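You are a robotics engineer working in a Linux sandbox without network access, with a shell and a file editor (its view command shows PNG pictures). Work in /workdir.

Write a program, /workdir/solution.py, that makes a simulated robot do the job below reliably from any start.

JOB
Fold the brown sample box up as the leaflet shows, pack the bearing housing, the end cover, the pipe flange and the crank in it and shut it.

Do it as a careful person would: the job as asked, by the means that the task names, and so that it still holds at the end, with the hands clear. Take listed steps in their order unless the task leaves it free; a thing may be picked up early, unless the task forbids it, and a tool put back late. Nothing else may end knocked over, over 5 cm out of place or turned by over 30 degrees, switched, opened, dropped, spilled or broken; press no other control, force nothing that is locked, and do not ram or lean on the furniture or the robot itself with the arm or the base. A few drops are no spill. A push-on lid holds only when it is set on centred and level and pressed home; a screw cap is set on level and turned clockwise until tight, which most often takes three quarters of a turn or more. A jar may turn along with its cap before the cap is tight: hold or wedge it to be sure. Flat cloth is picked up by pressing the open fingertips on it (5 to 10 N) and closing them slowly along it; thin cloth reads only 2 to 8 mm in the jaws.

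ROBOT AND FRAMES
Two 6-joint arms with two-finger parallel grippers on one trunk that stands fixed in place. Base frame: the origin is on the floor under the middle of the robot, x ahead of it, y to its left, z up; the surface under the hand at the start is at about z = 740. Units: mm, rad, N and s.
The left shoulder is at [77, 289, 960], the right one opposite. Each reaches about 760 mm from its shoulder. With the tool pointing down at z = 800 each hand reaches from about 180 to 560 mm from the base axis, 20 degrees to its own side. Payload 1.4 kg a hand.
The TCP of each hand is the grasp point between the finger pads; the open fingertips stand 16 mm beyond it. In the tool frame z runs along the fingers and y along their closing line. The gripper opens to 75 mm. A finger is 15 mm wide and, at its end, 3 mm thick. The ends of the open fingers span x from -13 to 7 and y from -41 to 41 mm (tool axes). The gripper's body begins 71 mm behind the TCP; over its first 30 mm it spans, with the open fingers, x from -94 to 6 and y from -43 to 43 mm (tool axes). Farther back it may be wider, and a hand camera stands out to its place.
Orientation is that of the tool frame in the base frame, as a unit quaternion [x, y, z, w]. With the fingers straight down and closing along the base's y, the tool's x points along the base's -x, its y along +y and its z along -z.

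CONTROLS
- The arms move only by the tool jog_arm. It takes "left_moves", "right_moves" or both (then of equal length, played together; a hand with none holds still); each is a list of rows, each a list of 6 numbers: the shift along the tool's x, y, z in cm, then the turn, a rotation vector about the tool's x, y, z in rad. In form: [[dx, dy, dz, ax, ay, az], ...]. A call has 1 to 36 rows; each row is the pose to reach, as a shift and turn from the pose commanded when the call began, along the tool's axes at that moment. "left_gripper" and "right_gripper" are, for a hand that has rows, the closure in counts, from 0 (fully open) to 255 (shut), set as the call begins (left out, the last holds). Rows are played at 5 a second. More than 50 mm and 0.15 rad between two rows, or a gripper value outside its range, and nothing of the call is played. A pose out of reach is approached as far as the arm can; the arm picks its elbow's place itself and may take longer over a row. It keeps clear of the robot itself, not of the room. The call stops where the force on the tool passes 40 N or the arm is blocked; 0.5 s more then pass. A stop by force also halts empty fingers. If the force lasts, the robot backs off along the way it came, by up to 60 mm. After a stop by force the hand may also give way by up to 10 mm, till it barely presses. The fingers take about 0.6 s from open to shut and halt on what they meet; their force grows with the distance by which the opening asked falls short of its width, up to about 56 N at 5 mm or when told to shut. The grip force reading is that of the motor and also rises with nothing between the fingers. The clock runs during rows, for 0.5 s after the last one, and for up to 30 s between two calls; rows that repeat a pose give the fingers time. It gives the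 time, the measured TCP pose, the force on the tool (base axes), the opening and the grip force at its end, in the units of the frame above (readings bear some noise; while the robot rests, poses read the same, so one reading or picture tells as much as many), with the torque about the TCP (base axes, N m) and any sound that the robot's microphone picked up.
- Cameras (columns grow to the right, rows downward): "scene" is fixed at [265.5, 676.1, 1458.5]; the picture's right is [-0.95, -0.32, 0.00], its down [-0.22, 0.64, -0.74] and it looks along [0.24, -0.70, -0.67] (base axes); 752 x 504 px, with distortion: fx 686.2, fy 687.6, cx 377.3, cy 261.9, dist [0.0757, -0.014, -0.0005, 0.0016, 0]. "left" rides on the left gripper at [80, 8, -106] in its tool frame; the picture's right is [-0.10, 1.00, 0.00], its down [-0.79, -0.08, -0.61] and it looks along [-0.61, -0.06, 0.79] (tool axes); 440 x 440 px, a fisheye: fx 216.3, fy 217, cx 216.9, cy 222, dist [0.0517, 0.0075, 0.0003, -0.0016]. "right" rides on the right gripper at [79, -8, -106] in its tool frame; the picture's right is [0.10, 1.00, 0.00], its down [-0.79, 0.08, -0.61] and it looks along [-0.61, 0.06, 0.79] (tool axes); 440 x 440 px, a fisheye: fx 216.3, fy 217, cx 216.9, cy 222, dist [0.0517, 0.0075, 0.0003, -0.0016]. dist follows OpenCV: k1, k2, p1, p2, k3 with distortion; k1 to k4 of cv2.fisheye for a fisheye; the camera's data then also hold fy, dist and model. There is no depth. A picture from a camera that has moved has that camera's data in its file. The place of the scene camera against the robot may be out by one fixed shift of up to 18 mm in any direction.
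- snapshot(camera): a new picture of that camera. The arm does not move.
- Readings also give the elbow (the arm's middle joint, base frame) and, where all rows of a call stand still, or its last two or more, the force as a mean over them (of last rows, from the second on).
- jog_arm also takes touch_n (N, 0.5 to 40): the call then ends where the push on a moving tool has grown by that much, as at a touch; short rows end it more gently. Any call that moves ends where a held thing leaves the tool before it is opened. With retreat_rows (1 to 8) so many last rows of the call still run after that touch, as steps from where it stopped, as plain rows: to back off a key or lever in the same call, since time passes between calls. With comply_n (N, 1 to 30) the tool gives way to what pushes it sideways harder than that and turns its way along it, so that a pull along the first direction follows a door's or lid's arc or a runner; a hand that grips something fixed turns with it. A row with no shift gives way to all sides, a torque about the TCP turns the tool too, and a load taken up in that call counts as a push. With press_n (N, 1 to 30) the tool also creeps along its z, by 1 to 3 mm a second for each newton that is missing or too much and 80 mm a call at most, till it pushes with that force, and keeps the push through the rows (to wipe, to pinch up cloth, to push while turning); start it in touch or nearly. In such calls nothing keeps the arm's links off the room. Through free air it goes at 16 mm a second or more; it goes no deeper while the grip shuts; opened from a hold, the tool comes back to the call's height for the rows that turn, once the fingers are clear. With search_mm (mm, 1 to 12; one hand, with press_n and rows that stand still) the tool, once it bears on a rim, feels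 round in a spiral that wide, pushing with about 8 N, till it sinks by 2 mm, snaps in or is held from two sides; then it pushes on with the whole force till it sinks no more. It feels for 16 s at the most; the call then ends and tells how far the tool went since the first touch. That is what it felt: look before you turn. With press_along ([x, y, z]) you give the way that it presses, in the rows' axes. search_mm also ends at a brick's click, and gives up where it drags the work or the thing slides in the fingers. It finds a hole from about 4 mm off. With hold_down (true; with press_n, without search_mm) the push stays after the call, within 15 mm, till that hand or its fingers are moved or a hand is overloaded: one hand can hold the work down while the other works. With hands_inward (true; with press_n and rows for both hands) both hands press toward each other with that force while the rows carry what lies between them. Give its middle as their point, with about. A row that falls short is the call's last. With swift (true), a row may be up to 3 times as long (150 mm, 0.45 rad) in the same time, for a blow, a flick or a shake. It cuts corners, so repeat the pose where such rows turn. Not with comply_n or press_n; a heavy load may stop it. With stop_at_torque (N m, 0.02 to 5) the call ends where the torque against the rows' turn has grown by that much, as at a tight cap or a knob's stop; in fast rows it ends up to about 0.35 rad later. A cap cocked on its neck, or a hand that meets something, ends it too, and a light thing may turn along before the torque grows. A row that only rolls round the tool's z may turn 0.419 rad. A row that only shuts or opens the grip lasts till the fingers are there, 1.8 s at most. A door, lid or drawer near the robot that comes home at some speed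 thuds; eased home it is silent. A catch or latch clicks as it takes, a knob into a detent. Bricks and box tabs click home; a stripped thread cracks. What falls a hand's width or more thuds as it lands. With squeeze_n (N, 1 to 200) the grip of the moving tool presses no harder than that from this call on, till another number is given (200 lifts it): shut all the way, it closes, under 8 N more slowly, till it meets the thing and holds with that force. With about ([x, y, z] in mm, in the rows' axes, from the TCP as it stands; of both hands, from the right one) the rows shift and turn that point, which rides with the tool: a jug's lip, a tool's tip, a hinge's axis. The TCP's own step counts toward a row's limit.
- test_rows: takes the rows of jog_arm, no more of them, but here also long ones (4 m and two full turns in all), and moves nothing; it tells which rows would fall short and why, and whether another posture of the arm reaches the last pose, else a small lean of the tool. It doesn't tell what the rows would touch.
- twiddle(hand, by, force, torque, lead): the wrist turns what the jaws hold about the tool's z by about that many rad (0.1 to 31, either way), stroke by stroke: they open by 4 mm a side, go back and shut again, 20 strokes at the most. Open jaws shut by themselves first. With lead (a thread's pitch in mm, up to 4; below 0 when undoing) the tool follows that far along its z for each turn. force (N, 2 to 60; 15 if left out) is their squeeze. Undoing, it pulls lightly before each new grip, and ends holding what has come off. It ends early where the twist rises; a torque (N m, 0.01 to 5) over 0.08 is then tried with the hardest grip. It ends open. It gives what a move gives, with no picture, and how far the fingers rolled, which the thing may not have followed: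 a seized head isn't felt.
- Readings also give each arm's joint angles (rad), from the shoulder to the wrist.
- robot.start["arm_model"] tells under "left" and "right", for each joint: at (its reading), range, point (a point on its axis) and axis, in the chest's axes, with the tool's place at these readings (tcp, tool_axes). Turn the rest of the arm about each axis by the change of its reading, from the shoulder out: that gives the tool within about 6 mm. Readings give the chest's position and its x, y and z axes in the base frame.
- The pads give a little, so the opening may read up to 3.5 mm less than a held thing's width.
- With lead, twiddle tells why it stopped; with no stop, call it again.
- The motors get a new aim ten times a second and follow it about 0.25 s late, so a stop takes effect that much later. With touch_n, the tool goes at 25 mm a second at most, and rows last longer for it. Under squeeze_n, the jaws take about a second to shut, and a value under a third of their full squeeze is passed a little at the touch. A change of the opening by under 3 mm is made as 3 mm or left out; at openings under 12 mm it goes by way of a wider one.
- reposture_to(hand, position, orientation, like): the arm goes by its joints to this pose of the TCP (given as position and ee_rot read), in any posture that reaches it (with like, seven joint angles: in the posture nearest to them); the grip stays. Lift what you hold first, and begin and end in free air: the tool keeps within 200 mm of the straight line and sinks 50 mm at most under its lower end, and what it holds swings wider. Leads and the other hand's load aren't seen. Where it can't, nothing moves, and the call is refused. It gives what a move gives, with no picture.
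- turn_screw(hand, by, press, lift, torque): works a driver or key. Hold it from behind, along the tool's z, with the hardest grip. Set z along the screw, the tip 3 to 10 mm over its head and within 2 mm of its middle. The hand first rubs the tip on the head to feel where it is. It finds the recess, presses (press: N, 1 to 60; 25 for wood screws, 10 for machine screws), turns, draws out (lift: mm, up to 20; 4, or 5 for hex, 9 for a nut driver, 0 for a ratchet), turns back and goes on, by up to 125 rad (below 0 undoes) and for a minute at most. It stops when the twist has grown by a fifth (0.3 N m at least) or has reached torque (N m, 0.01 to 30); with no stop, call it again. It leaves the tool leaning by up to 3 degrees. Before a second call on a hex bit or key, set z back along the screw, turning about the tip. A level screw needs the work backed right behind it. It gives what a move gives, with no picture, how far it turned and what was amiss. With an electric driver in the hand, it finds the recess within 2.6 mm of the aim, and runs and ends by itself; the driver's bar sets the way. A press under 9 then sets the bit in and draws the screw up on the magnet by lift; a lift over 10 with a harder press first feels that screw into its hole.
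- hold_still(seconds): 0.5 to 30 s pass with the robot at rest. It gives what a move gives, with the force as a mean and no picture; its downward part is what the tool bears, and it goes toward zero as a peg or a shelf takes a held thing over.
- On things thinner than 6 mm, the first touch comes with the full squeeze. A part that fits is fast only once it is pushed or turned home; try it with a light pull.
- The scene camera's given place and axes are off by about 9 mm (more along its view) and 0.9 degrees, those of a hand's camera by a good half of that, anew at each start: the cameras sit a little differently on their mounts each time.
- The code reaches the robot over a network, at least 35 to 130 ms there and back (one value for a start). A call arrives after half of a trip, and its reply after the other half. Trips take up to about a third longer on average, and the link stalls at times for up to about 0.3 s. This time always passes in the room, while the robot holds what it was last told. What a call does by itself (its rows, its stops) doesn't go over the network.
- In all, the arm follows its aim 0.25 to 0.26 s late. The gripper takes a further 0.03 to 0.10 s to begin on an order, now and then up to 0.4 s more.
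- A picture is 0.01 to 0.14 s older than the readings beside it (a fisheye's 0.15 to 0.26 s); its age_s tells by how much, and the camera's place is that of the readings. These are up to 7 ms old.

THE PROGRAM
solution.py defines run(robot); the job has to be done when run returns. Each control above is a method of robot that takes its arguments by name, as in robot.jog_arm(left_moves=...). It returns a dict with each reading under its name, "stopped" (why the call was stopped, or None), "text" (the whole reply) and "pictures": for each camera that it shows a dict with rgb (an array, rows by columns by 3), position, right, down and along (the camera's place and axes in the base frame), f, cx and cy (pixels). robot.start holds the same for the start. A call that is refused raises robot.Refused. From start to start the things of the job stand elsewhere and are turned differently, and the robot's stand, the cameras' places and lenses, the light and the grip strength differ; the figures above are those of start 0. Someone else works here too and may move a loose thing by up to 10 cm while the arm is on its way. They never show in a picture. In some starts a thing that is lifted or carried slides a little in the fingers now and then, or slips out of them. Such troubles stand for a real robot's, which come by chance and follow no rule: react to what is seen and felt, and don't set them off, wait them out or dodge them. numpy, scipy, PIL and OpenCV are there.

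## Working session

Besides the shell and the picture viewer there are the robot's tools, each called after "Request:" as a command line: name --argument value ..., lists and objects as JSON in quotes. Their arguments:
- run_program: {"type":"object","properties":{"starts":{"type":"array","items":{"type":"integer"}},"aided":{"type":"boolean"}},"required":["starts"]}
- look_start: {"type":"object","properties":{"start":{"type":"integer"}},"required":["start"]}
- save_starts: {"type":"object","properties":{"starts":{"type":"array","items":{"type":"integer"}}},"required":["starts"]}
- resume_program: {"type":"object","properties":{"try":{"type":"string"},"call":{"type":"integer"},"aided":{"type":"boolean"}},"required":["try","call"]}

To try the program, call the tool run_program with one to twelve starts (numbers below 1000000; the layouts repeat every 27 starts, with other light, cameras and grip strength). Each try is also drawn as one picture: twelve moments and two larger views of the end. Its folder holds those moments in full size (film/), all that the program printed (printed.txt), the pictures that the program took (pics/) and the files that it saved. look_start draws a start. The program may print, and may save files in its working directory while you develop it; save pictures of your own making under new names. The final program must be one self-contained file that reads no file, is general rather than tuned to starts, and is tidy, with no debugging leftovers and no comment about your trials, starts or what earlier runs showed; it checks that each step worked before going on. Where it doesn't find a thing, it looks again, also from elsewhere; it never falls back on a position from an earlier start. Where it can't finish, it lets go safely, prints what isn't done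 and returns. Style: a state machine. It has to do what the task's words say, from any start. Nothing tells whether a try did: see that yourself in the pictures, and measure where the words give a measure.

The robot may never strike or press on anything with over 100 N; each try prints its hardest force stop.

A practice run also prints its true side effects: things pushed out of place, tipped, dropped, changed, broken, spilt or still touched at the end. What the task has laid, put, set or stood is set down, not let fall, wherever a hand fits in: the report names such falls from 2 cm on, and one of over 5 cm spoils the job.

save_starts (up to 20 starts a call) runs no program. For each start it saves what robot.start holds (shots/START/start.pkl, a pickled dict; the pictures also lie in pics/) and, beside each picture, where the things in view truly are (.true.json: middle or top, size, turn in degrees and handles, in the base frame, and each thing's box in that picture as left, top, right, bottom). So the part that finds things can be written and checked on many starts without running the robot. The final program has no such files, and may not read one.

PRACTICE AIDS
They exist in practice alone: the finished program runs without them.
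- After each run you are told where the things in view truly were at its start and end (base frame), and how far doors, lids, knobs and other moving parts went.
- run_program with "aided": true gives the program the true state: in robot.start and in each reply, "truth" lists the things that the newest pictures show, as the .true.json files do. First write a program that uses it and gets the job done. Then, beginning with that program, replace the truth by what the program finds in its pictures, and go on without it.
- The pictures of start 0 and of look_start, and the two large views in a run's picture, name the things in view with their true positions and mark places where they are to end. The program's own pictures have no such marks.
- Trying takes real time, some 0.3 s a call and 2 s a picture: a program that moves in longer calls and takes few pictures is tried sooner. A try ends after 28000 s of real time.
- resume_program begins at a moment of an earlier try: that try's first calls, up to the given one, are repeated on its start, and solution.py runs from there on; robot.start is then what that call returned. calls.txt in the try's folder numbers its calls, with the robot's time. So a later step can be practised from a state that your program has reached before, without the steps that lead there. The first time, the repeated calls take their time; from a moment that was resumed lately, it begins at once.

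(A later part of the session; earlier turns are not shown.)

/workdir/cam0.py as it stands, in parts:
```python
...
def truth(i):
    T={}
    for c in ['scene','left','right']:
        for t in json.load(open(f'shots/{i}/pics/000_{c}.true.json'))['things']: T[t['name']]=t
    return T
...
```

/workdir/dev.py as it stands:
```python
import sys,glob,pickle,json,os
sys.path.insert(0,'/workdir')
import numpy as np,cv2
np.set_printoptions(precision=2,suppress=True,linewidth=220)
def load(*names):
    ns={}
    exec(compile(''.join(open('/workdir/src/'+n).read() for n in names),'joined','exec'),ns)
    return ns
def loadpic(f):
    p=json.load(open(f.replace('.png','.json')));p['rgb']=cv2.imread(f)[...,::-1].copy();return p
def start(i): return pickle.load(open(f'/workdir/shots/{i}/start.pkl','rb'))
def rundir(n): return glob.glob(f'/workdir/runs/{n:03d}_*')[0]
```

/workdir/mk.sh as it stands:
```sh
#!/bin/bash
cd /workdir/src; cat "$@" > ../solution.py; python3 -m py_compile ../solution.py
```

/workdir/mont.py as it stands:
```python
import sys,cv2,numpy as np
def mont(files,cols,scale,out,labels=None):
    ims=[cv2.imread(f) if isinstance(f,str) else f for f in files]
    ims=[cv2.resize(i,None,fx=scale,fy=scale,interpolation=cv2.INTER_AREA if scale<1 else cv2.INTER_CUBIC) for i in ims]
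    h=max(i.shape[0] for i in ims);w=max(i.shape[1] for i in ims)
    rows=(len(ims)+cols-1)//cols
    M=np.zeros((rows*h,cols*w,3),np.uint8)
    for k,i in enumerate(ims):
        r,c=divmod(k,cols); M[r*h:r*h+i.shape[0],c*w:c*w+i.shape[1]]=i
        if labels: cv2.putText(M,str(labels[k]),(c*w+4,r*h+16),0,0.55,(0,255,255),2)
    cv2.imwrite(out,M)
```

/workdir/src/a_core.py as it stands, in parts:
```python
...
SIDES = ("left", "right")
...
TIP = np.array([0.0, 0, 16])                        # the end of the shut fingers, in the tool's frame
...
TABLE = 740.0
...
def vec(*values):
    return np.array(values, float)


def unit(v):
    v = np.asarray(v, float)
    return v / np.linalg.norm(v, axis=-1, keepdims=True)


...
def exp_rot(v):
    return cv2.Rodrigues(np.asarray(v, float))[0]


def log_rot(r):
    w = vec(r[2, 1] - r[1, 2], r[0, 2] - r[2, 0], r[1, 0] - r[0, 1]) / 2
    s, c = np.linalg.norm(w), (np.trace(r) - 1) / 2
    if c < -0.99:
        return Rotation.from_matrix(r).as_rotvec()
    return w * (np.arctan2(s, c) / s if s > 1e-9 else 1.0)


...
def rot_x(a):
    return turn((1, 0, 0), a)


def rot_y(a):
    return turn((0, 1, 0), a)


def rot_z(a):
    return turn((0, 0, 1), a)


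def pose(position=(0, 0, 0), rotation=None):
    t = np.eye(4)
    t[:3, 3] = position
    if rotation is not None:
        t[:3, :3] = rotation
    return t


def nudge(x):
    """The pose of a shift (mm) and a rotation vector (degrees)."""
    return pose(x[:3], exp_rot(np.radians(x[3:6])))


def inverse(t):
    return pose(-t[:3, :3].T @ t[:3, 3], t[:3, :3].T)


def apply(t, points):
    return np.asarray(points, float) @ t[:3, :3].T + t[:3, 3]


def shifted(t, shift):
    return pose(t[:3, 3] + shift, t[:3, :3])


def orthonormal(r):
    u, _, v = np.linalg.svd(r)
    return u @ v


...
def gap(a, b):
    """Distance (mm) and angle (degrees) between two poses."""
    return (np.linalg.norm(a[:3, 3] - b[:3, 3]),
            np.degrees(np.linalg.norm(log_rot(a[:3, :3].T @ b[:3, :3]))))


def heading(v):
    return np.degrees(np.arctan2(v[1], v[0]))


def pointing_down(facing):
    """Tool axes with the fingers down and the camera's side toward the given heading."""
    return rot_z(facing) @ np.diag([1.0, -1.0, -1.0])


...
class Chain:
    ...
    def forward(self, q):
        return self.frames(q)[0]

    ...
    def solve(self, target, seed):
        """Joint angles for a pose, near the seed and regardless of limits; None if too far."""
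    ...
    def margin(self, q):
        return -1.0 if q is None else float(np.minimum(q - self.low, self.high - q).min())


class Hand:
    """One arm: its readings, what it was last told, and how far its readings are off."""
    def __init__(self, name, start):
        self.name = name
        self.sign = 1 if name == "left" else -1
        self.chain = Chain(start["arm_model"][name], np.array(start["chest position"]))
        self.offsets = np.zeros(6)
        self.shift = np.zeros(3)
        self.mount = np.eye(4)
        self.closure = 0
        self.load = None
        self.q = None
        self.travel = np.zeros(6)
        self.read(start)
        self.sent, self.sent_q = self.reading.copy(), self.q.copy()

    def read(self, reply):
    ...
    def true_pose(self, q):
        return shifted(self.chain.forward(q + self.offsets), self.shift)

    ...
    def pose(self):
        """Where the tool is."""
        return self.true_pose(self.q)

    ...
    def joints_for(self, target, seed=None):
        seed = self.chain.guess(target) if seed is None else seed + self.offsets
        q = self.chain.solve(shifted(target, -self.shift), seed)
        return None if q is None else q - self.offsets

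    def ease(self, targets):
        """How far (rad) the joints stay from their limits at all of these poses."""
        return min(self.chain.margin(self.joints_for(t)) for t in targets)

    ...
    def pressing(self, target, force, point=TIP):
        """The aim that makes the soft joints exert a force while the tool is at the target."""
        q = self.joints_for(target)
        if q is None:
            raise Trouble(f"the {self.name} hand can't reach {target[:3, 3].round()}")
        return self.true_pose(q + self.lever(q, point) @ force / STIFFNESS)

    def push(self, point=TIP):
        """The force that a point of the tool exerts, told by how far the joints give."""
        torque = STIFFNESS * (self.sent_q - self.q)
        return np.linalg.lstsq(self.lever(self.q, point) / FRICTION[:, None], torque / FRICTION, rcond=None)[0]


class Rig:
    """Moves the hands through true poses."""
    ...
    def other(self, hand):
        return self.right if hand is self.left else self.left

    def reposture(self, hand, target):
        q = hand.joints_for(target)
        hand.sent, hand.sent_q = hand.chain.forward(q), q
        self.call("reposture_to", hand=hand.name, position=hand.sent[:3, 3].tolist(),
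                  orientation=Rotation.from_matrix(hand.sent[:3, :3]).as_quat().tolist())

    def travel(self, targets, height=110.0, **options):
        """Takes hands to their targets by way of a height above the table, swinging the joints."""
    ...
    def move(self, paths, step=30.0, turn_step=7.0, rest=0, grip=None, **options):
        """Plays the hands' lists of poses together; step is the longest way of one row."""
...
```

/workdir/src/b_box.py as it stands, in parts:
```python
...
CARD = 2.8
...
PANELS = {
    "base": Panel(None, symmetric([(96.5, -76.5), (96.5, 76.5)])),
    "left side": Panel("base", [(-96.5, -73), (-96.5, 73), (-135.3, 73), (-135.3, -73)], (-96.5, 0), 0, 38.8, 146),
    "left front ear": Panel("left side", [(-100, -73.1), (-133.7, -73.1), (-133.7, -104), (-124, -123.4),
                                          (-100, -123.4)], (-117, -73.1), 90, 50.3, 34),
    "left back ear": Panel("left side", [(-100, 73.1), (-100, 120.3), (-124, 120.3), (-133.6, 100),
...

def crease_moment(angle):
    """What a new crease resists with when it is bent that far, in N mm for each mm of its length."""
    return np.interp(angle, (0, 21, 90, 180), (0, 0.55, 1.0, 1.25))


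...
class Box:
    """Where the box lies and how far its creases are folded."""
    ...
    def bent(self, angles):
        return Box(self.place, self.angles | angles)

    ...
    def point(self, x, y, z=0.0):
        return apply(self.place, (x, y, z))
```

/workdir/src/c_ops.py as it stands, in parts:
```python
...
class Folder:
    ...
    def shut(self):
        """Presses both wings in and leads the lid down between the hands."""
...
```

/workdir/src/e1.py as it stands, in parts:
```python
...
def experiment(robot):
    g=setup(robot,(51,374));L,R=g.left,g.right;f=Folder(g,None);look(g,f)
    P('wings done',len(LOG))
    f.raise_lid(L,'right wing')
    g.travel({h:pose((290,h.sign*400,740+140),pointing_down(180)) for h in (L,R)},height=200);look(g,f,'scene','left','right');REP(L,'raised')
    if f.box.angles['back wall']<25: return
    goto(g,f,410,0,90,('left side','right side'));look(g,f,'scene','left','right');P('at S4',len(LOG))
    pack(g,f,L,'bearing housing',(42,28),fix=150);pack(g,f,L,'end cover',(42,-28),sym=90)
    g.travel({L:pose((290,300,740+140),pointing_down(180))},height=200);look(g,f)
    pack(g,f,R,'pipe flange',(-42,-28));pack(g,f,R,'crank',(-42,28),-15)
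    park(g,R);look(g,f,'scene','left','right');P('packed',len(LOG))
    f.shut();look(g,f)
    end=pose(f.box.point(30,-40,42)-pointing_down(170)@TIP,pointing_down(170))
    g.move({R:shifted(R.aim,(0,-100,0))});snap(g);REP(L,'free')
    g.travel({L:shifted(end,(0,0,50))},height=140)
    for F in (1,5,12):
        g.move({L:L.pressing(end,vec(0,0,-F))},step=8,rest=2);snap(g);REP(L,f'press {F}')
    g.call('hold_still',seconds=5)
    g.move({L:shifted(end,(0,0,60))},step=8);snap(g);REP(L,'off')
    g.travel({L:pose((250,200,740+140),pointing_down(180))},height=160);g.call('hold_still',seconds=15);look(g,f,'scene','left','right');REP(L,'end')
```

View /workdir/v/m.png

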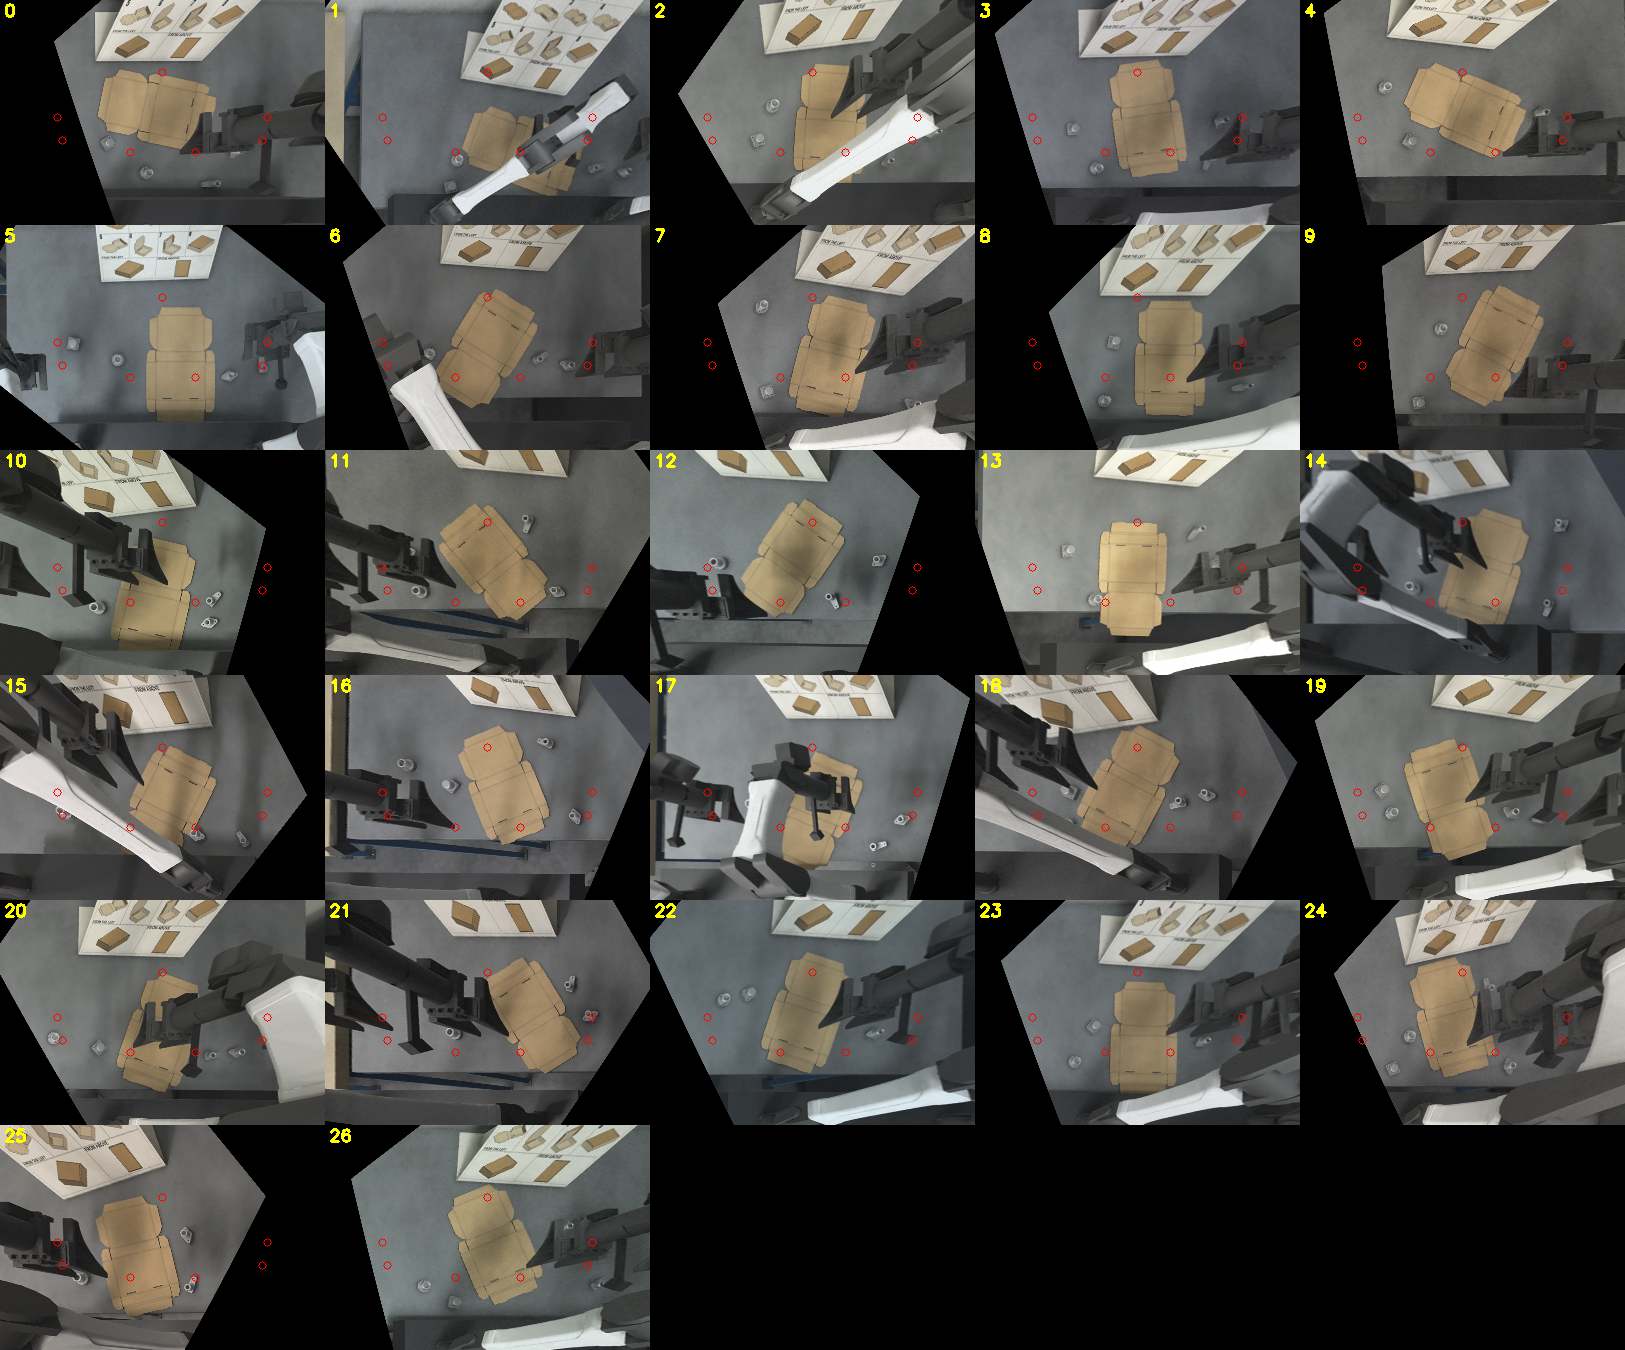

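```bash
cd /workdir && cat > src/d_see.py <<'E'


# ---------------------------------------------------------------- seeing the box

NAMES = list(PANELS)
CELL = 4.0                                          # of the map that pictures are laid out on
MAP_X, MAP_Y = np.meshgrid(np.arange(0, 960, CELL), np.arange(-640, 640, CELL))
MAP_CORNER = vec(MAP_X[0, 0], MAP_Y[0, 0])


def sample(image, pixels, outside=0.0):
    pixels = np.asarray(pixels, np.float32)
    rows = pixels.reshape(len(pixels), -1, 2)
    return cv2.remap(image, rows, None, cv2.INTER_LINEAR, borderValue=outside).reshape(pixels.shape[:-1])


def border_points(outline, spacing):
    """Points along a polygon's sides, with the outward normal at each."""
    points, normals = [], []
    winding = np.sign(cv2.contourArea(np.float32(outline), oriented=True))
    for a, b in zip(outline, np.roll(outline, -1, axis=0)):
        length = np.linalg.norm(b - a)
        if length > 9:
            way = (b - a) / length
            for s in np.linspace(3, length - 3, max(2, int(length / spacing))):
                points.append(a + s * way)
                normals.append(winding * vec(way[1], -way[0]))
    return np.array(points), np.array(normals)


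def blank_raster():
    """Which panel lies at each half millimetre of the flat blank."""
    raster = np.full((1000, 600), -1, np.int16)
    for index, panel in enumerate(PANELS.values()):
        cv2.fillPoly(raster, [np.int32((panel.outline + RASTER_ORIGIN) * 2)], index)
    return raster


RASTER_ORIGIN = vec(150, 180)
RASTER = blank_raster()
BORDERS = {name: border_points(panel.outline, 5.0) for name, panel in PANELS.items()}


class View:
    """A picture from a hand's camera, taken with the fingers shut."""

    def __init__(self, picture, hand):
        self.hand, self.q, self.travel = hand, hand.q.copy(), hand.travel.copy()
        axes = orthonormal(np.transpose([picture["right"], picture["down"], picture["along"]]))
        self.seat = inverse(hand.reading) @ pose(picture["position"], axes)
        self.focal, self.centre = vec(picture["f"], picture["fy"]), vec(picture["cx"], picture["cy"])
        self.bearings = np.linspace(0, 1.4, 300)
        self.radii = self.bearings * np.polyval([*picture["dist"][::-1], 1], self.bearings ** 2)
        rgb = cv2.GaussianBlur(np.float32(picture["rgb"]), (0, 0), 0.7)
        self.valid = self.clear_pixels(rgb.shape[:2])
        red, blue = rgb[..., 0], rgb[..., 2]
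        grey = np.percentile(((red + 1) / (blue + 1))[self.valid > 0], 20)
        self.brown = red - grey * blue
        self.card = np.clip((self.brown / (red + grey * blue + 15) - 0.08) / 0.1, 0, 1)
        self.light = np.log(rgb.mean(axis=2) + 8)
        self.settle()

    def settle(self):
        """Puts the camera where the arm's calibration has it."""
        hand = self.hand
        self.camera = hand.true_pose(self.q + hand.backlash * self.travel) @ hand.mount @ self.seat

    def clear_pixels(self, shape):
        """One where neither the gripper nor the lens's rim is in the way."""
        valid = cv2.circle(np.zeros(shape, np.float32), (shape[1] // 2, shape[0] // 2), 233, 1, -1)
        corners = [(x, side * y, z) for side in (1, -1) for x, y, z in ((11, 8, 20), (11, 36, -60), (-60, 45, -60))]
        hull = np.int32(self.project(corners, self.seat))
        cv2.fillConvexPoly(valid, cv2.convexHull(hull), 0)
        valid[hull[1, 1] + 12:] = 0
        return valid

    def project(self, points, camera=None):
        local = apply(inverse(self.camera if camera is None else camera), points)
        off_axis = np.linalg.norm(local[..., :2], axis=-1) + 1e-9
        radius = np.interp(np.arctan2(off_axis, local[..., 2]), self.bearings, self.radii)
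        return local[..., :2] * (radius / off_axis)[..., None] * self.focal + self.centre

    def rays(self, pixels):
        flat = (pixels - self.centre) / self.focal
        radius = np.linalg.norm(flat, axis=-1, keepdims=True) + 1e-9
        bearing = np.interp(radius, self.radii, self.bearings)
        return np.concatenate([flat / radius * np.sin(bearing), np.cos(bearing)], axis=-1) @ self.camera[:3, :3].T

    def mapped(self, image, height=0.0):
        """An image of this view laid out on the map, as if all of it were that high above the table."""
        return sample(image, self.project(np.dstack([MAP_X, MAP_Y, np.full_like(MAP_X, TABLE + height)])))


def ranges(frame, index, eye, rays):
    """How far each ray goes before it meets one panel."""
    local = inverse(frame)
    eye, rays = apply(local, eye), rays @ local[:3, :3].T
    reach = (CARD * (eye[2] > CARD / 2) - eye[2]) / (rays[:, 2] + 1e-12)
    cells = np.clip((eye[:2] + reach[:, None] * rays[:, :2] + RASTER_ORIGIN) * 2, 0, (599, 999)).astype(int)
    return np.where((RASTER[cells[:, 1], cells[:, 0]] == index) & (reach > 0), reach, np.inf)


def nearest(reaches):
    """The panel that each ray meets first, or -1."""
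    return np.where(np.isfinite(reaches.min(axis=0)), reaches.argmin(axis=0), -1)


def cast(frames, eye, rays):
    return np.array([ranges(frame, index, eye, rays) for index, frame in enumerate(frames)])


def locate(box, views, turns, reach):
    """Turns and shifts the box to where it covers most of the brown and least of the rest."""
    maps = [view.mapped((2 * view.card - 1) * view.valid) for view in views]
    half = 90
    near = np.hypot(MAP_X - box.place[0, 3], MAP_Y - box.place[1, 3]) <= reach
    found = []
    for angle in turns:
        turned = Box(box.place @ pose(rotation=rot_z(angle)), box.angles)
        corners = [apply(turned.frame(name), np.insert(panel.outline, 2, CARD, axis=1))
                   for name, panel in PANELS.items()]
        score = 0
        for view, brown in zip(views, maps):
            eye, shadow = view.camera[:3, 3], np.zeros((2 * half + 1, 2 * half + 1), np.float32)
            for points in corners:
                fallen = eye + (points - eye) * (eye[2] - TABLE) / np.maximum(eye[2] - points[:, 2:], 30)
                cv2.fillPoly(shadow, [np.int32(((fallen - box.place[:3, 3])[:, :2] / CELL + half) * 8)], 1, shift=3)
            score = score + cv2.filter2D(brown, -1, shadow, borderType=cv2.BORDER_CONSTANT)
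        best = np.unravel_index(np.where(near, score, -np.inf).argmax(), near.shape)
        found.append((score[best], pose((MAP_X[best], MAP_Y[best], TABLE), turned.place[:3, :3])))
    return Box(max(found, key=lambda entry: entry[0])[1], box.angles)


class Shading:
    """Tells how badly a box explains what is brown in the pictures and how that is shaded."""

    def __init__(self, box, views):
        self.views, self.cache = [], {}
        for view in views:
            pixels = np.argwhere(view.valid[::2, ::2] > 0)[:, ::-1] * 2
            rays, eye = view.rays(pixels), view.camera[:3, 3]
            low, high = (apply(inverse(box.place), eye + rays * (TABLE + z - eye[2]) / rays[:, 2:]) for z in (0, 100))
            near = (rays[:, 2] < 0) & np.any([np.all(np.abs(p[:, :2] - (0, 65)) < (165, 255), axis=1)
                                              for p in (low, high)], axis=0)
            column, row = pixels[near].T
            self.views.append((eye, rays[near], view.card[row, column], view.light[row, column]))

    def cost(self, box):
        for index, name in enumerate(NAMES):
            frame = box.frame(name)
            if index not in self.cache or not np.array_equal(frame, self.cache[index][0]):
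                self.cache[index] = frame, [ranges(frame, index, eye, rays) for eye, rays, _, _ in self.views]
        total = 0.0
        for i, (_, _, card, light) in enumerate(self.views):
            label = nearest(np.array([self.cache[index][1][i] for index in range(len(NAMES))])) + 1
            mean = np.bincount(label, card * light) / (np.bincount(label, card) + 1e-6)
            uneven = np.minimum(((light - mean[label]) / 0.35) ** 2, 0.8)
            total += np.where(label > 0, 1 - card + card * uneven, card).sum()
        return total

    def scan(self, box, name, angles):
        return min((box.bent({name: angle}) for angle in angles), key=self.cost)


def match_edges(box, view, window):
    """Looks for the box's edges within so many pixels of where they are expected.

    Returns the panel, the point and the plane that it is seen in for each match, and how many were expected."""
    eye, frames = view.camera[:3, 3], [box.frame(name) for name in NAMES]
    owner, points, outward, faces = [], [], [], []
    for index, (frame, (flat, normals)) in enumerate(zip(frames, BORDERS.values())):
        inner = apply(inverse(frame), eye)[2] > CARD / 2
        owner += [index] * len(flat)
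        points.append(apply(frame, np.insert(flat, 2, CARD * inner, axis=1)))
        outward.append(normals @ frame[:3, :2].T)
        faces.append(frame[:3, 2] * (1 if inner else -1))
    owner, points, outward, faces = np.array(owner), np.vstack(points), np.vstack(outward), np.array(faces)
    tangents, pixels = np.cross(faces[owner], outward), view.project(points)
    normals = unit(view.project(points + tangents) - pixels + 1e-9)[:, ::-1] * (1, -1)
    normals *= np.sign(((view.project(points + outward) - pixels) * normals).sum(axis=1))[:, None]
    inside, beyond = (cast(frames, eye, view.rays(pixels + s * normals)) for s in (-3, 3))
    behind = nearest(beyond)
    open_air = behind < 0
    stands_out = (((faces[owner] * faces[behind]).sum(axis=1) < 0.85)
                  & (beyond.min(axis=0) > np.linalg.norm(points - eye, axis=1) - 8))
    steps = np.arange(-window - 3, window + 3.1, 0.5)
    lines = pixels[:, None] + steps[:, None] * normals[:, None]
    usable = (nearest(inside) == owner) & (open_air | stands_out) & (sample(view.valid, lines).min(axis=1) > 0.99)
    if not usable.any():
        return owner[usable], points[usable], points[usable], 0
    owner, points, tangents, pixels, normals, lines, open_air, behind = (
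        v[usable] for v in (owner, points, tangents, pixels, normals, lines, open_air, behind))
    brown, light, card = (sample(image, lines) for image in (view.brown, view.light, view.card))
    darker, lit = light[:, 4:-8] - light[:, 8:-4], (faces[owner, 2] - faces[behind, 2])[:, None]
    crease = np.where(np.abs(lit) > 0.35, darker * np.sign(lit), np.abs(darker)) / 0.07 * card[:, 12:] * card[:, :-12]
    outline = (brown[:, 4:-8] - brown[:, 8:-4]) / 4 * card[:, :-12] * (card[:, 12:] < 0.5)
    strength = np.where(open_air[:, None], outline, crease)
    rows, best = np.arange(len(owner)), (strength * (1 - 0.4 * (steps[6:-6] / window) ** 2)).argmax(axis=1)
    best = np.clip(best, 1, strength.shape[1] - 2)
    before, peak, after = (strength[rows, best + k] for k in (-1, 0, 1))
    offset = steps[6 + best] + 0.25 * np.clip((after - before) / np.maximum(2 * peak - before - after, 1e-6), -2, 2)
    planes = unit(np.cross(view.rays(pixels + offset[:, None] * normals), tangents))
    found = peak > 1
    return owner[found], points[found], planes[found], len(owner)


def align(box, views, doubts, wobble, windows):
    """Fits the box's place, the creases in doubt (by so many degrees) and the cameras to the edges seen.

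    Wobble is how far (mm, degrees) a camera may be off. Returns the box and the share of edges that fit."""
    names = list(doubts)
    spread = np.r_[20, 20, 10, list(doubts.values()), np.tile(np.repeat(wobble, 3), len(views))]
    moved, share = np.zeros(len(spread)), 0.0
    carried = np.array([[name in lineage(panel) for name in names] for panel in NAMES], float)
    for window in windows:
        slopes, errors, expected = [], [], 0
        for i, view in enumerate(views):
            owner, points, planes, count = match_edges(box, view, window)
            sight = points - view.camera[:3, 3]
            planes = planes * view.focal[0] / np.linalg.norm(sight, axis=1, keepdims=True)
            slope = np.zeros((len(points), len(spread)))
            slope[:, :2] = planes[:, :2]
            slope[:, 2] = np.radians(np.cross(points - box.place[:3, 3], planes)[:, 2])
            for k, name in enumerate(names):
                hinge = box.hinge(name)
                slope[:, 3 + k] = np.radians(np.cross(points - hinge[:3, 3], planes) @ hinge[:3, 1]) * carried[owner, k]
            first = 3 + len(names) + 6 * i
            slope[:, first:first + 6] = -np.c_[planes, np.radians(np.cross(sight, planes))]
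            slopes.append(slope)
            errors.append((planes * sight).sum(axis=1))
            expected += count
        slopes, errors, step = np.vstack(slopes), np.concatenate(errors), np.zeros(len(spread))
        for scale in np.geomspace(window, window / 5, 6):
            weighted = slopes.T * 0.3 / (1 + ((errors + slopes @ step) / scale) ** 2) ** 2
            step = -np.linalg.solve(weighted @ slopes + np.diag(spread ** -2.0), weighted @ errors + moved / spread ** 2)
        moved += step
        share = (np.abs(errors + slopes @ step) < 1.5).sum() / max(expected, 100)
        box = Box(pose(box.place[:3, 3] + (*step[:2], 0), rot_z(step[2]) @ box.place[:3, :3]),
                  box.angles | {name: box.angles[name] + step[3 + k] for k, name in enumerate(names)})
        for view, change in zip(views, step[3 + len(names):].reshape(-1, 6)):
            view.camera = pose(view.camera[:3, 3] + change[:3], exp_rot(np.radians(change[3:])) @ view.camera[:3, :3])
    return box, share
E
python3 - <<'E'
import re
s=open('/workdir/src/b_box.py').read()
s=s.replace('''def crease_moment(angle):''','''def lineage(name):
    """A panel and those that it hangs on."""
    return [name] + lineage(PANELS[name].parent) if name else []


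def crease_moment(angle):''')
open('/workdir/src/b_box.py','w').write(s)
s=open('/workdir/src/a_core.py').read()
s=s.replace("        self.mount = np.eye(4)\n","        self.mount = np.eye(4)\n        self.backlash = np.zeros(6)\n")
open('/workdir/src/a_core.py','w').write(s)
E
cat > t_flat.py <<'E'
from dev import *
from mont import mont
import time
ns=load('a_core.py','b_box.py','d_see.py');globals().update({k:v for k,v in ns.items() if not k.startswith('__')})
def draw(view,rgb,box,sc=2):
    im=cv2.resize((rgb[...,::-1]*(0.55+0.45*view.valid[...,None])).astype(np.uint8),None,fx=sc,fy=sc,interpolation=cv2.INTER_CUBIC)
    o,p,pl,n=match_edges(box,view,3)
    for u in view.project(p): cv2.circle(im,tuple(np.int32((u+.5)*sc-.5+.5)),1,(0,0,255),-1)
    return im
if __name__=='__main__':
  for i in range(30):
    st=start(i);print(i,[np.round(gap(h.reading,h.chain.forward(h.q)),2).tolist() for h in (Hand(n,st) for n in SIDES)],end='; ')
  print()
  L=pickle.load(open('runs/004_start3/log.pkl','rb'));st=start(3);ims=[]
  for hn in SIDES:
    h=Hand(hn,st);fs=sorted(glob.glob(f'runs/004_start3/pics/*{hn}.png'))[1:]
    es=[e for e in L if e['name']=='snapshot' and e['args']['camera']==hn]
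    for f,e in list(zip(fs,es))[1::2]:
        h.read(e['last']);p=loadpic(f);t=time.time();v=View(p,h)
        b=locate(Box(pose((420,0,740))),[v],range(0,360,6),300);t1=time.time();c0=v.camera.copy()
        b2,sh=align(b,[v],{},(15,5),(20,14,9,6,4,3,3))
        print(f[-14:],b.place[:2,3],round(heading(b.place[:,0])),b2.place[:2,3],round(heading(b2.place[:,0]),1),round(sh,2),np.round(gap(c0,v.camera),1),round(t1-t,2),round(time.time()-t1,2))
        ims.append(draw(v,p['rgb'],b2))
  mont(ims[::2][:6],3,0.6,'v/m.png')
E
python3 t_flat.py
```

```text
0 [[0.25, 0.12], [0.36, 0.12]]; 1 [[0.49, 0.12], [0.48, 0.1]]; 2 [[0.67, 0.24], [0.51, 0.15]]; 3 [[0.43, 0.09], [0.66, 0.16]]; 4 [[0.63, 0.19], [0.4, 0.09]]; 5 [[0.92, 0.1], [0.34, 0.1]]; 6 [[0.54, 0.16], [0.13, 0.1]]; 7 [[0.41, 0.11], [0.57, 0.15]]; 8 [[0.32, 0.12], [0.33, 0.03]]; 9 [[0.54, 0.14], [0.6, 0.13]]; 10 [[0.22, 0.15], [0.43, 0.04]]; 11 [[0.5, 0.05], [0.48, 0.09]]; 12 [[0.32, 0.09], [0.72, 0.17]]; 13 [[0.51, 0.11], [0.42, 0.2]]; 14 [[0.5, 0.1], [0.21, 0.08]]; 15 [[0.52, 0.15], [0.27, 0.08]]; 16 [[0.66, 0.12], [0.52, 0.07]]; 17 [[0.26, 0.14], [0.27, 0.13]]; 18 [[0.57, 0.09], [0.75, 0.12]]; 19 [[0.42, 0.14], [0.37, 0.15]]; 20 [[0.1, 0.09], [0.57, 0.13]]; 21 [[0.54, 0.04], [0.26, 0.12]]; 22 [[0.5, 0.13], [0.65, 0.12]]; 23 [[0.45, 0.02], [0.32, 0.03]]; 24 [[0.47, 0.14], [0.54, 0.09]]; 25 [[0.37, 0.06], [0.32, 0.05]]; 26 [[0.36, 0.04], [0.24, 0.05]]; 27 [[0.38, 0.09], [0.27, 0.08]]; 28 [[0.47, 0.11], [0.64, 0.13]]; 29 [[0.43, 0.06], [0.57, 0.12]]; 
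s/007_left.png [424. -52.] -72 [416.81 -30.3 ] -76.4 0.99 [16.   3.8] 1.7 0.23
s/012_left.png [404. -40.] -84 [402.07 -24.69] -79.9 0.96 [11.4  4.7] 1.79 0.23
s/017_left.png [640. -52.] 84 [650.93 -35.96] 81.8 0.29 [31.5  9.9] 1.55 0.2
s/023_left.png [412. -40.] -78 [406.79 -27.21] -77.6 0.98 [10.6  4.5] 1.66 0.2
s/028_left.png [412. -36.] -78 [402.11 -26.28] -78.0 0.97 [12.2  4.5] 1.67 0.16
s/033_left.png [416. -44.] -78 [409.77 -39.55] -77.7 0.67 [8.7 2. ] 1.71 0.19
s/039_left.png [444. -72.] -78 [437.03 -57.2 ] -76.7 0.63 [10.7  1.7] 1.77 0.23
/063_right.png [404. -40.] -78 [410.19 -29.74] -80.6 0.93 [15.5  3.7] 1.76 0.22
/068_right.png [380. -36.] -84 [398.26 -33.06] -79.6 0.97 [12.1  2.7] 1.61 0.2
/074_right.png [408. -36.] -78 [412.1  -30.02] -79.9 0.96 [10.9  2.4] 1.71 0.2
/079_right.png [412. -32.] -78 [413.11 -25.95] -80.6 0.94 [11.7  3.3] 1.66 0.21
/084_right.png [360. -40.] -84 [390.2 -29.7] -80.1 0.85 [18.9  3. ] 1.72 0.21
/089_right.png [388. -48.] -78 [398.65 -35.11] -78.6 0.96 [10.8  3.1] 1.72 0.21
/095_right.png [400. -36.] -78 [406.45 -28.24] -79.0 0.95 [11.4  3.1] 1.73 0.2
```

View /workdir/v/m.png

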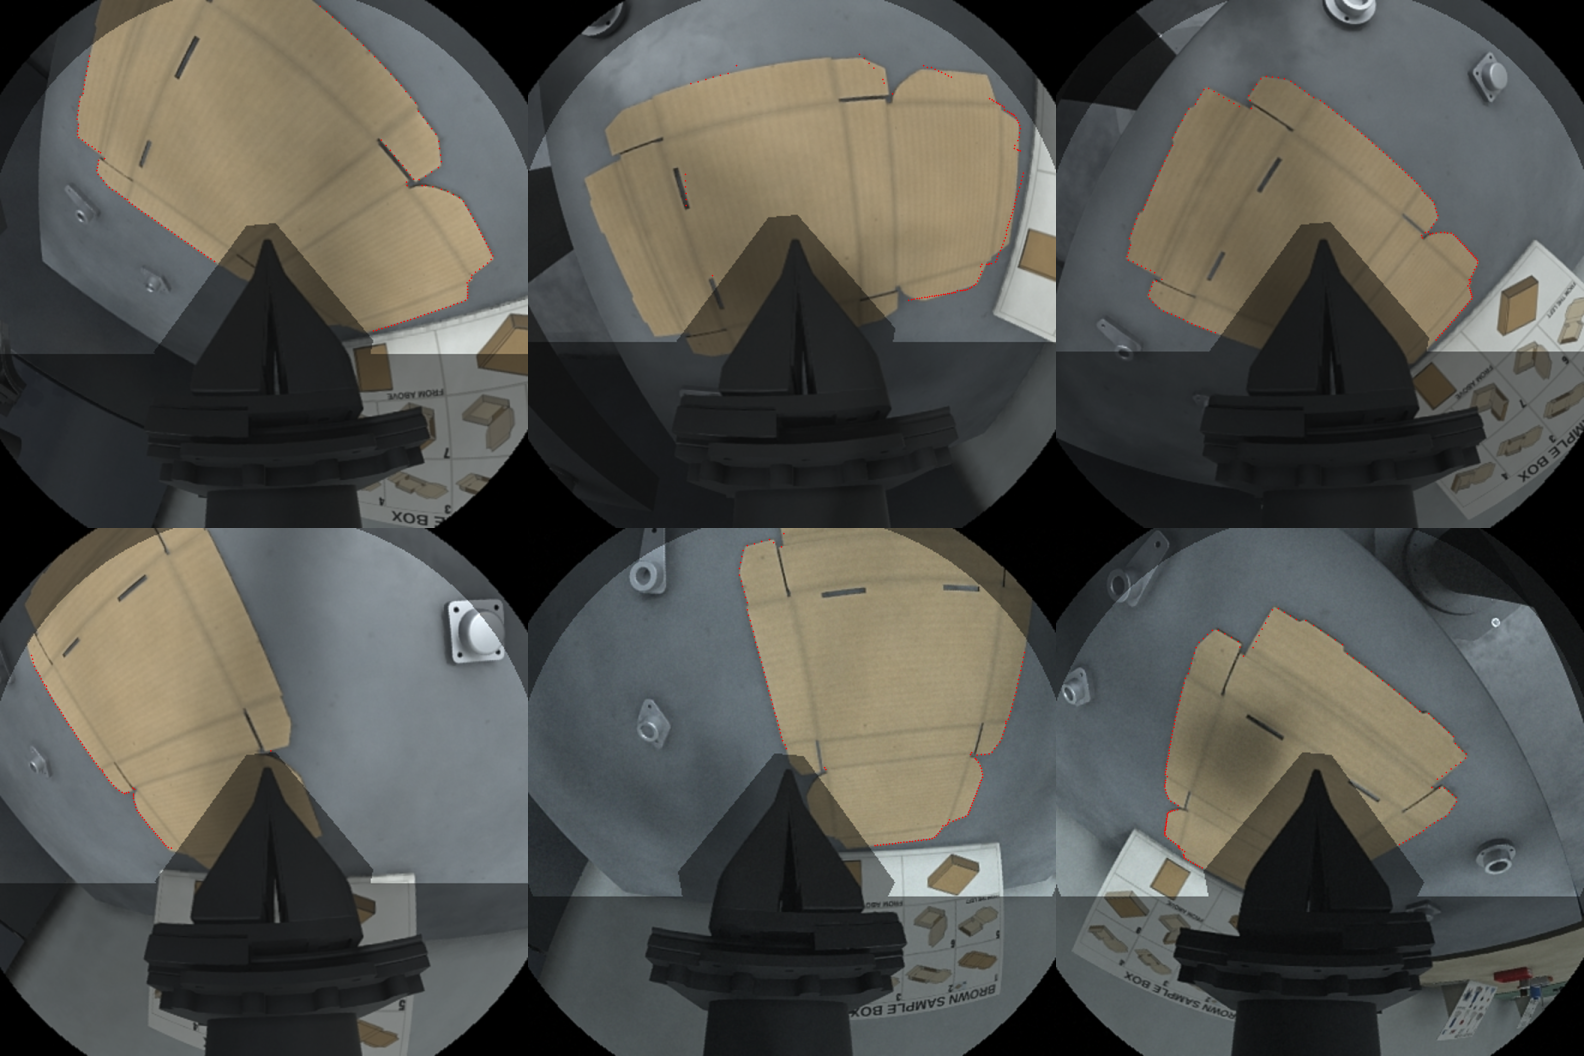

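```bash
cd /workdir && sed -i 's/((11, 8, 20), (11, 36, -60), (-60, 45, -60))/((10, 7, 19), (8, 31, -62), (-60, 45, -62))/; s/valid\[hull\[1, 1\] + 12:\] = 0/valid[hull[1, 1] + 16:] = 0/' src/d_see.py && cat > t_pick.py <<'E'
from t_flat import *
from cam0 import truth
st=start(3);h=Hand('left',st);v=View(st['pictures']['left'],h)
outl=np.vstack([np.insert(BORDERS[n][0],2,2.8,axis=1)[[RASTER[int((p[1]+4*q[1]+180)*2),int((p[0]+4*q[0]+150)*2)]<0 for p,q in zip(*BORDERS[n])]] for n in NAMES])
print(len(outl))
lay=[]
for i in range(27):
    t=truth(i)['brown sample box'];B=pose((*t['centre'][:2],740),rot_z(t['yaw']));P=apply(B,outl);my=apply(B,(0,65,0))[1]
    lay+=[(P,my),(P*(1,-1,1),-my)]
def T(c,my=0):
    x,y,z,f,a,b=c;r=rot_x(a)@rot_y(b)@pointing_down(f);return pose(vec(x,y+np.clip(my,-50,50),740+z)-r@TIP,r)
def J(q,mount=1,bl=0):
    def f(x):
        t=shifted(h.chain.forward(q+np.radians(x[:6])),x[12:15])@nudge(x[6:12]*mount);return t
    t0=f(np.zeros(15));o=[]
    for e in np.eye(15)*0.01:
        t=f(e);o.append(np.r_[t[:3,3]-t0[:3,3],100*log_rot(t[:3,:3]@t0[:3,:3].T)]/0.01)
    return np.array(o).T
rng=np.random.default_rng(0);C=[]
while len(C)<250:
    c=(rng.integers(26,47)*10,rng.integers(-6,22)*10,rng.integers(7,20)*10,rng.integers(4,27)*10,rng.choice([-25,-15,0,15,25]),rng.choice([-25,-15,0,15,25]))
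    if h.ease([T(c,-50),T(c,50)])<0.12: continue
    n=[(sample(v.valid,v.project(P,T(c,my)@v.seat))>0.9).mean() for P,my in lay]
    if np.percentile(n,8)<0.62: continue
    C.append((c,J(h.joints_for(T(c))),np.mean(n)))
ops=[]
while len(ops)<60:
    c=(rng.uniform(300,480),rng.uniform(-120,250),5,rng.choice([90,180,260]),rng.uniform(-25,25),rng.uniform(-25,25));q=h.joints_for(T(c))
    if h.chain.margin(q)>0.05: ops.append(J(q,0))
prior=np.diag(1/np.r_[[4]*6,[5]*3,[.7]*3,[10]*3]**2);tz=ops[0][2];prior=prior+4*np.outer(tz,tz)
def cost(S):
    Cv=np.linalg.inv(prior+sum(C[i][1].T@C[i][1] for i in S));return np.sqrt(np.mean([np.trace(o[:3]@Cv@o[:3].T) for o in ops]))
for n in (6,8,10):
    S=list(range(n))
    for it in range(2):
        for k in range(n): S[k]=min(range(len(C)),key=lambda i:cost(S[:k]+[i]+S[k+1:])+9*(i in S[:k]+S[k+1:]))
    print(n,cost(S),cost(range(n)));print([(tuple(map(int,C[i][0])),round(C[i][2],2)) for i in sorted(S,key=lambda i:C[i][0][3])])
E
python3 t_pick.py
```

```text
278
6 1.2112509753620886 1.958578116095438
[((440, 10, 90, 50, 15, -25), np.float64(0.71)), ((270, 200, 90, 60, -25, -15), np.float64(0.75)), ((450, 60, 190, 80, -15, 0), np.float64(0.86)), ((260, -10, 110, 210, -15, -25), np.float64(0.72)), ((260, 200, 100, 220, -25, -15), np.float64(0.87)), ((460, -10, 190, 230, -25, 0), np.float64(0.75))]
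8 1.1019525792652878 1.5120481991523806
[((270, 200, 90, 60, -25, -15), np.float64(0.75)), ((350, 190, 70, 70, -25, -15), np.float64(0.73)), ((310, 20, 70, 80, 25, -25), np.float64(0.81)), ((450, 60, 190, 80, -15, 0), np.float64(0.86)), ((260, -30, 120, 210, -15, -25), np.float64(0.73)), ((260, 200, 100, 220, -25, -15), np.float64(0.87)), ((460, -10, 190, 230, -25, 0), np.float64(0.75)), ((460, 50, 110, 260, -25, 0), np.float64(0.78))]
10 1.023417687113428 1.3986726594829544
[((440, 10, 90, 50, 15, -25), np.float64(0.71)), ((270, 200, 90, 60, -25, -15), np.float64(0.75)), ((350, 190, 70, 70, -25, -15), np.float64(0.73)), ((310, 20, 70, 80, 25, -25), np.float64(0.81)), ((450, 60, 190, 80, -15, 0), np.float64(0.86)), ((260, -10, 110, 210, -15, -25), np.float64(0.72)), ((350, 180, 100, 210, -25, 15), np.float64(0.79)), ((260, 200, 100, 220, -25, -15), np.float64(0.87)), ((460, -10, 190, 230, -25, 0), np.float64(0.75)), ((460, 50, 110, 260, -25, 0), np.float64(0.78))]
```

```bash
cd /workdir && cat > src/e_cal.py <<'E'


# ---------------------------------------------------------------- calibration

# Fingertips (x, y, height), the camera's heading and the lean about x and y, for the left hand.
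CALIBRATION_POSES = ((400, 150, 100, 120, 0, 0), (280, 200, 90, 70, -25, -15), (440, 60, 180, 80, -15, 0),
                     (320, 20, 70, 90, 25, -25), (380, 60, 80, 180, 20, 0), (440, 20, 150, 245, -25, 0),
                     (280, -10, 110, 210, -15, -25), (280, 200, 100, 215, -25, -15), (330, 170, 170, 170, 0, 0))
# How far off the joints' zeros, the camera's seat, the shoulder's place and the joints' play may be.
CALIBRATION_SPREAD = np.r_[[4.0] * 6, [5.0] * 3, [0.7] * 3, [10.0] * 3, [0.3] * 6]


def calibrate(sightings, touches):
    """Sets the errors of both arms from their views of the flat blank and their touches on it.

    A sighting is a view with its camera's pose in the blank's frame; a touch is a hand with its joint angles.
    Returns the blank's place and the largest misfit (mm) among most of the sightings."""
    hands = sorted({view.hand for view, _ in sightings}, key=lambda hand: hand.name)
    first, seen = sightings[0]
    guess = first.camera @ inverse(seen)

    def misfits(x):
        place = pose((*x[:2], TABLE), rot_z(x[2]))
        for hand, values in zip(hands, x[3:].reshape(len(hands), -1) * CALIBRATION_SPREAD):
            hand.offsets, hand.mount = np.radians(values[:6]), nudge(values[6:12])
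            hand.shift, hand.backlash = values[12:15], np.radians(values[15:])
        errors = []
        for view, seen in sightings:
            view.settle()
            off = view.seat @ inverse(view.camera) @ place @ seen @ inverse(view.seat)
            errors.append(np.r_[off[:3, 3], 100 * log_rot(off[:3, :3])])
        return place, np.array(errors)

    def residuals(x):
        errors = misfits(x)[1]
        heights = [2 * (apply(hand.true_pose(q), TIP)[2] - TABLE - CARD + 0.5) for hand, q in touches]
        return np.r_[errors.ravel(), x[3:], heights]

    x = np.r_[guess[:2, 3], heading(guess[:, 0]), np.zeros(len(hands) * len(CALIBRATION_SPREAD))]
    x = optimize.least_squares(residuals, x, loss="soft_l1", f_scale=3.0, ftol=1e-4).x
    place, errors = misfits(x)
    return place, np.percentile(np.linalg.norm(errors[:, :3], axis=1), 85)
E
cat > src/x_dev.py <<'E'

import pickle, traceback, time, glob, copy
np.set_printoptions(precision=1,suppress=True,linewidth=220)
LOG=[];VIEWS=[];OUT=open('dbg.txt','w');G={};T0=time.time()
def P(*a): print(*a,file=OUT);OUT.flush()
_call=Rig.call
def tname(n): return n.replace('brown sample box','').replace('lid wing','wing').replace('lid flap','flap').strip() or 'box'
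def call(self,control,**k):
    G['g']=self
    try: r=_call(self,control,**k)
    except Exception as e:
        P('   REFUSED',control,str(e)[:300]);raise
    self.truth=getattr(self,'truth',{})
    if 'truth' in r:
        self.fresh={tname(t['name']):t for t in r['truth']};self.truth.update(self.fresh)
    if 'clock' in r: self.last=r
    if r.get('stopped'): P('   STOP',len(LOG)+1,r['stopped'][:200])
    for key,v in r.items():
        if ('sound' in key or 'heard' in key or 'microphone' in key) and v: P('   SOUND',key,v)
    LOG.append(dict(name=control,args=k,r={a:b for a,b in r.items() if a!='pictures'},q={h.name:h.q.copy() for h in self.hands.values()},sent={h.name:h.sent_q.copy() for h in self.hands.values()},travel={h.name:h.travel.copy() for h in self.hands.values()}))
    return r
Rig.call=call
_vinit=View.__init__
def vinit(self,picture,hand):
    _vinit(self,picture,hand);g=G['g']
    pic=dict(picture);pic['rgb']=cv2.imencode('.png',np.ascontiguousarray(picture['rgb']))[1]
    VIEWS.append(dict(call=len(LOG),pic=pic,hand=hand.name,state={k:copy.deepcopy(v) for k,v in hand.__dict__.items() if k not in('chain','load')},truth=copy.deepcopy(g.truth),fresh=copy.deepcopy(getattr(g,'fresh',{})),tag=G.get('tag')))
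View.__init__=vinit
SHORT={'left side':'LS','right side':'RS','left front ear':'LF','right front ear':'RF','left back ear':'LB','right back ear':'RB','front wall':'F','wall top':'T','inner wall':'I','back wall':'B','lid':'L','left wing':'LW','right wing':'RW','flap':'FL'}
def truebox(truth,fresh):
    b=truth['box'];A=[(0,0)];Bp=[b['centre'][:2]]
    for n,p in PANELS.items():
        if n in fresh and p.parent=='base': A.append(p.hinge[:2,3]);Bp.append(fresh[n]['pivot'][:2])
    A,Bp=np.array(A,float),np.array(Bp,float);yaw=b['yaw']
    if len(A)>2:
        a,c=A-A.mean(0),Bp-Bp.mean(0);yaw=np.degrees(np.arctan2((a[:,0]*c[:,1]-a[:,1]*c[:,0]).sum(),(a*c).sum()))
    r=rot_z(yaw);o=Bp.mean(0)-r[:2,:2]@A.mean(0)
    return Box(pose((*o,740),r),{n:truth[n]['now'] for n in SHORT if n in truth})
def save():
    pickle.dump(LOG,open('log.pkl','wb'));pickle.dump(VIEWS,open('views.pkl','wb'))
E
cat > src/e2.py <<'E'

def tip_pose(hand,x,y,height,facing,about_x=0,about_y=0):
    r=rot_x(hand.sign*about_x)@rot_y(about_y)@pointing_down(hand.sign*facing)
    return pose(vec(x,y*hand.sign,TABLE+height)-r@TIP,r)
def view(g,h): return View(g.call('snapshot',camera=h.name)['pictures'][h.name],h)
def run(robot):
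    try: experiment(robot)
    except Exception: P(traceback.format_exc())
    save()
def experiment(robot):
    g=Rig(robot);H=(g.left,g.right)
    for h in H: g.reposture(h,shifted(h.pose,(0,0,1)))
    g.travel({h:tip_pose(h,330,170,170,170) for h in H},height=180,grip=dict.fromkeys(H,0),rest=2)
    G['tag']='first';vs=[view(g,h) for h in H];found=[]
    for turns in (range(0,180,6),range(180,360,6)):
        for v in vs: v.settle()
        found.append(align(locate(Box(pose((420,0,TABLE))),vs,turns,350),vs,{},(15,5),(20,14,9,6,4,3,3)))
    box,sh=max(found,key=lambda f:f[1]);P('first',[round(f[1],2) for f in found],box.place[:2,3],heading(box.place[:,0]),time.time()-T0)
    side=np.clip(box.point(0,65)[1],-50,50);S=[];G['tag']='cal'
    for h in H:
        o=g.other(h);g.travel({o:tip_pose(o,300,380,150,180)},height=150)
        for c in CALIBRATION_POSES:
            g.travel({h:shifted(tip_pose(h,*c),(0,side,0))},height=90,rest=2);v=view(g,h)
            b,sh=align(locate(box,[v],range(-12,13,4),150),[v],{},(15,5),(20,14,9,6,4,3,3));P(h.name,round(sh,2),end='; ')
            if sh>0.75: S.append((v,inverse(b.place)@v.camera))
    place,err=calibrate(S,[]);box=Box(place);P('\ncal',err,place[:2,3],time.time()-T0);touches=[]
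    g.travel({h:tip_pose(h,330,170,170,170) for h in H},height=150)
    spot=min((box.point(x,y,CARD) for x in(-60,0,60) for y in range(-100,240,20)),key=lambda p:np.hypot(p[0]-380,p[1]))
    for h in H:
        t=tip_pose(h,spot[0],spot[1]*h.sign,CARD,150)
        g.travel({h:shifted(t,(0,0,20))});g.move({h:[t,h.pressing(t,vec(0,0,-5))]},step=8,rest=2);touches.append((h,h.q.copy()));P('touch',apply(h.pose,TIP)-spot,h.push())
        g.travel({h:tip_pose(h,330,170,170,170)})
    place,err=calibrate(S,touches);tb=truebox(g.truth,g.fresh);P('cal',err,place[:2,3]-tb.place[:2,3],heading(place[:,0])-heading(tb.place[:,0]),time.time()-T0)
    for h in H: P(np.degrees(h.offsets),h.mount[:3,3],h.shift,np.degrees(h.backlash)*10)
    G['tag']='survey'
    for c in ((330,170,170,170),(330,330,170,180),(430,230,170,150),(260,230,170,180)):
        g.travel({h:tip_pose(h,*c) for h in H},height=170,rest=2);vs=[view(g,h) for h in H]
    for n in ('bearing housing','end cover','pipe flange','crank'):
        p=np.array(g.truth[n]['centre']);h=g.left if p[1]>0 else g.right;G['tag']=n
        out=unit((p-h.chain.shoulder)*(1,1,0))
        for back in (0,30,60,90,120):
            t=pose(p-back*out+(0,0,85),pointing_down(heading(-out)))
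            if h.ease([t])>0.05: break
        g.travel({h:t},rest=2);view(g,h);g.travel({h:tip_pose(h,330,250,150,170)})
    P('end',len(LOG),g.last['clock'],time.time()-T0)
E
./mk.sh a_core.py b_box.py d_see.py e_cal.py x_dev.py e2.py
```

```text
(no output)
```

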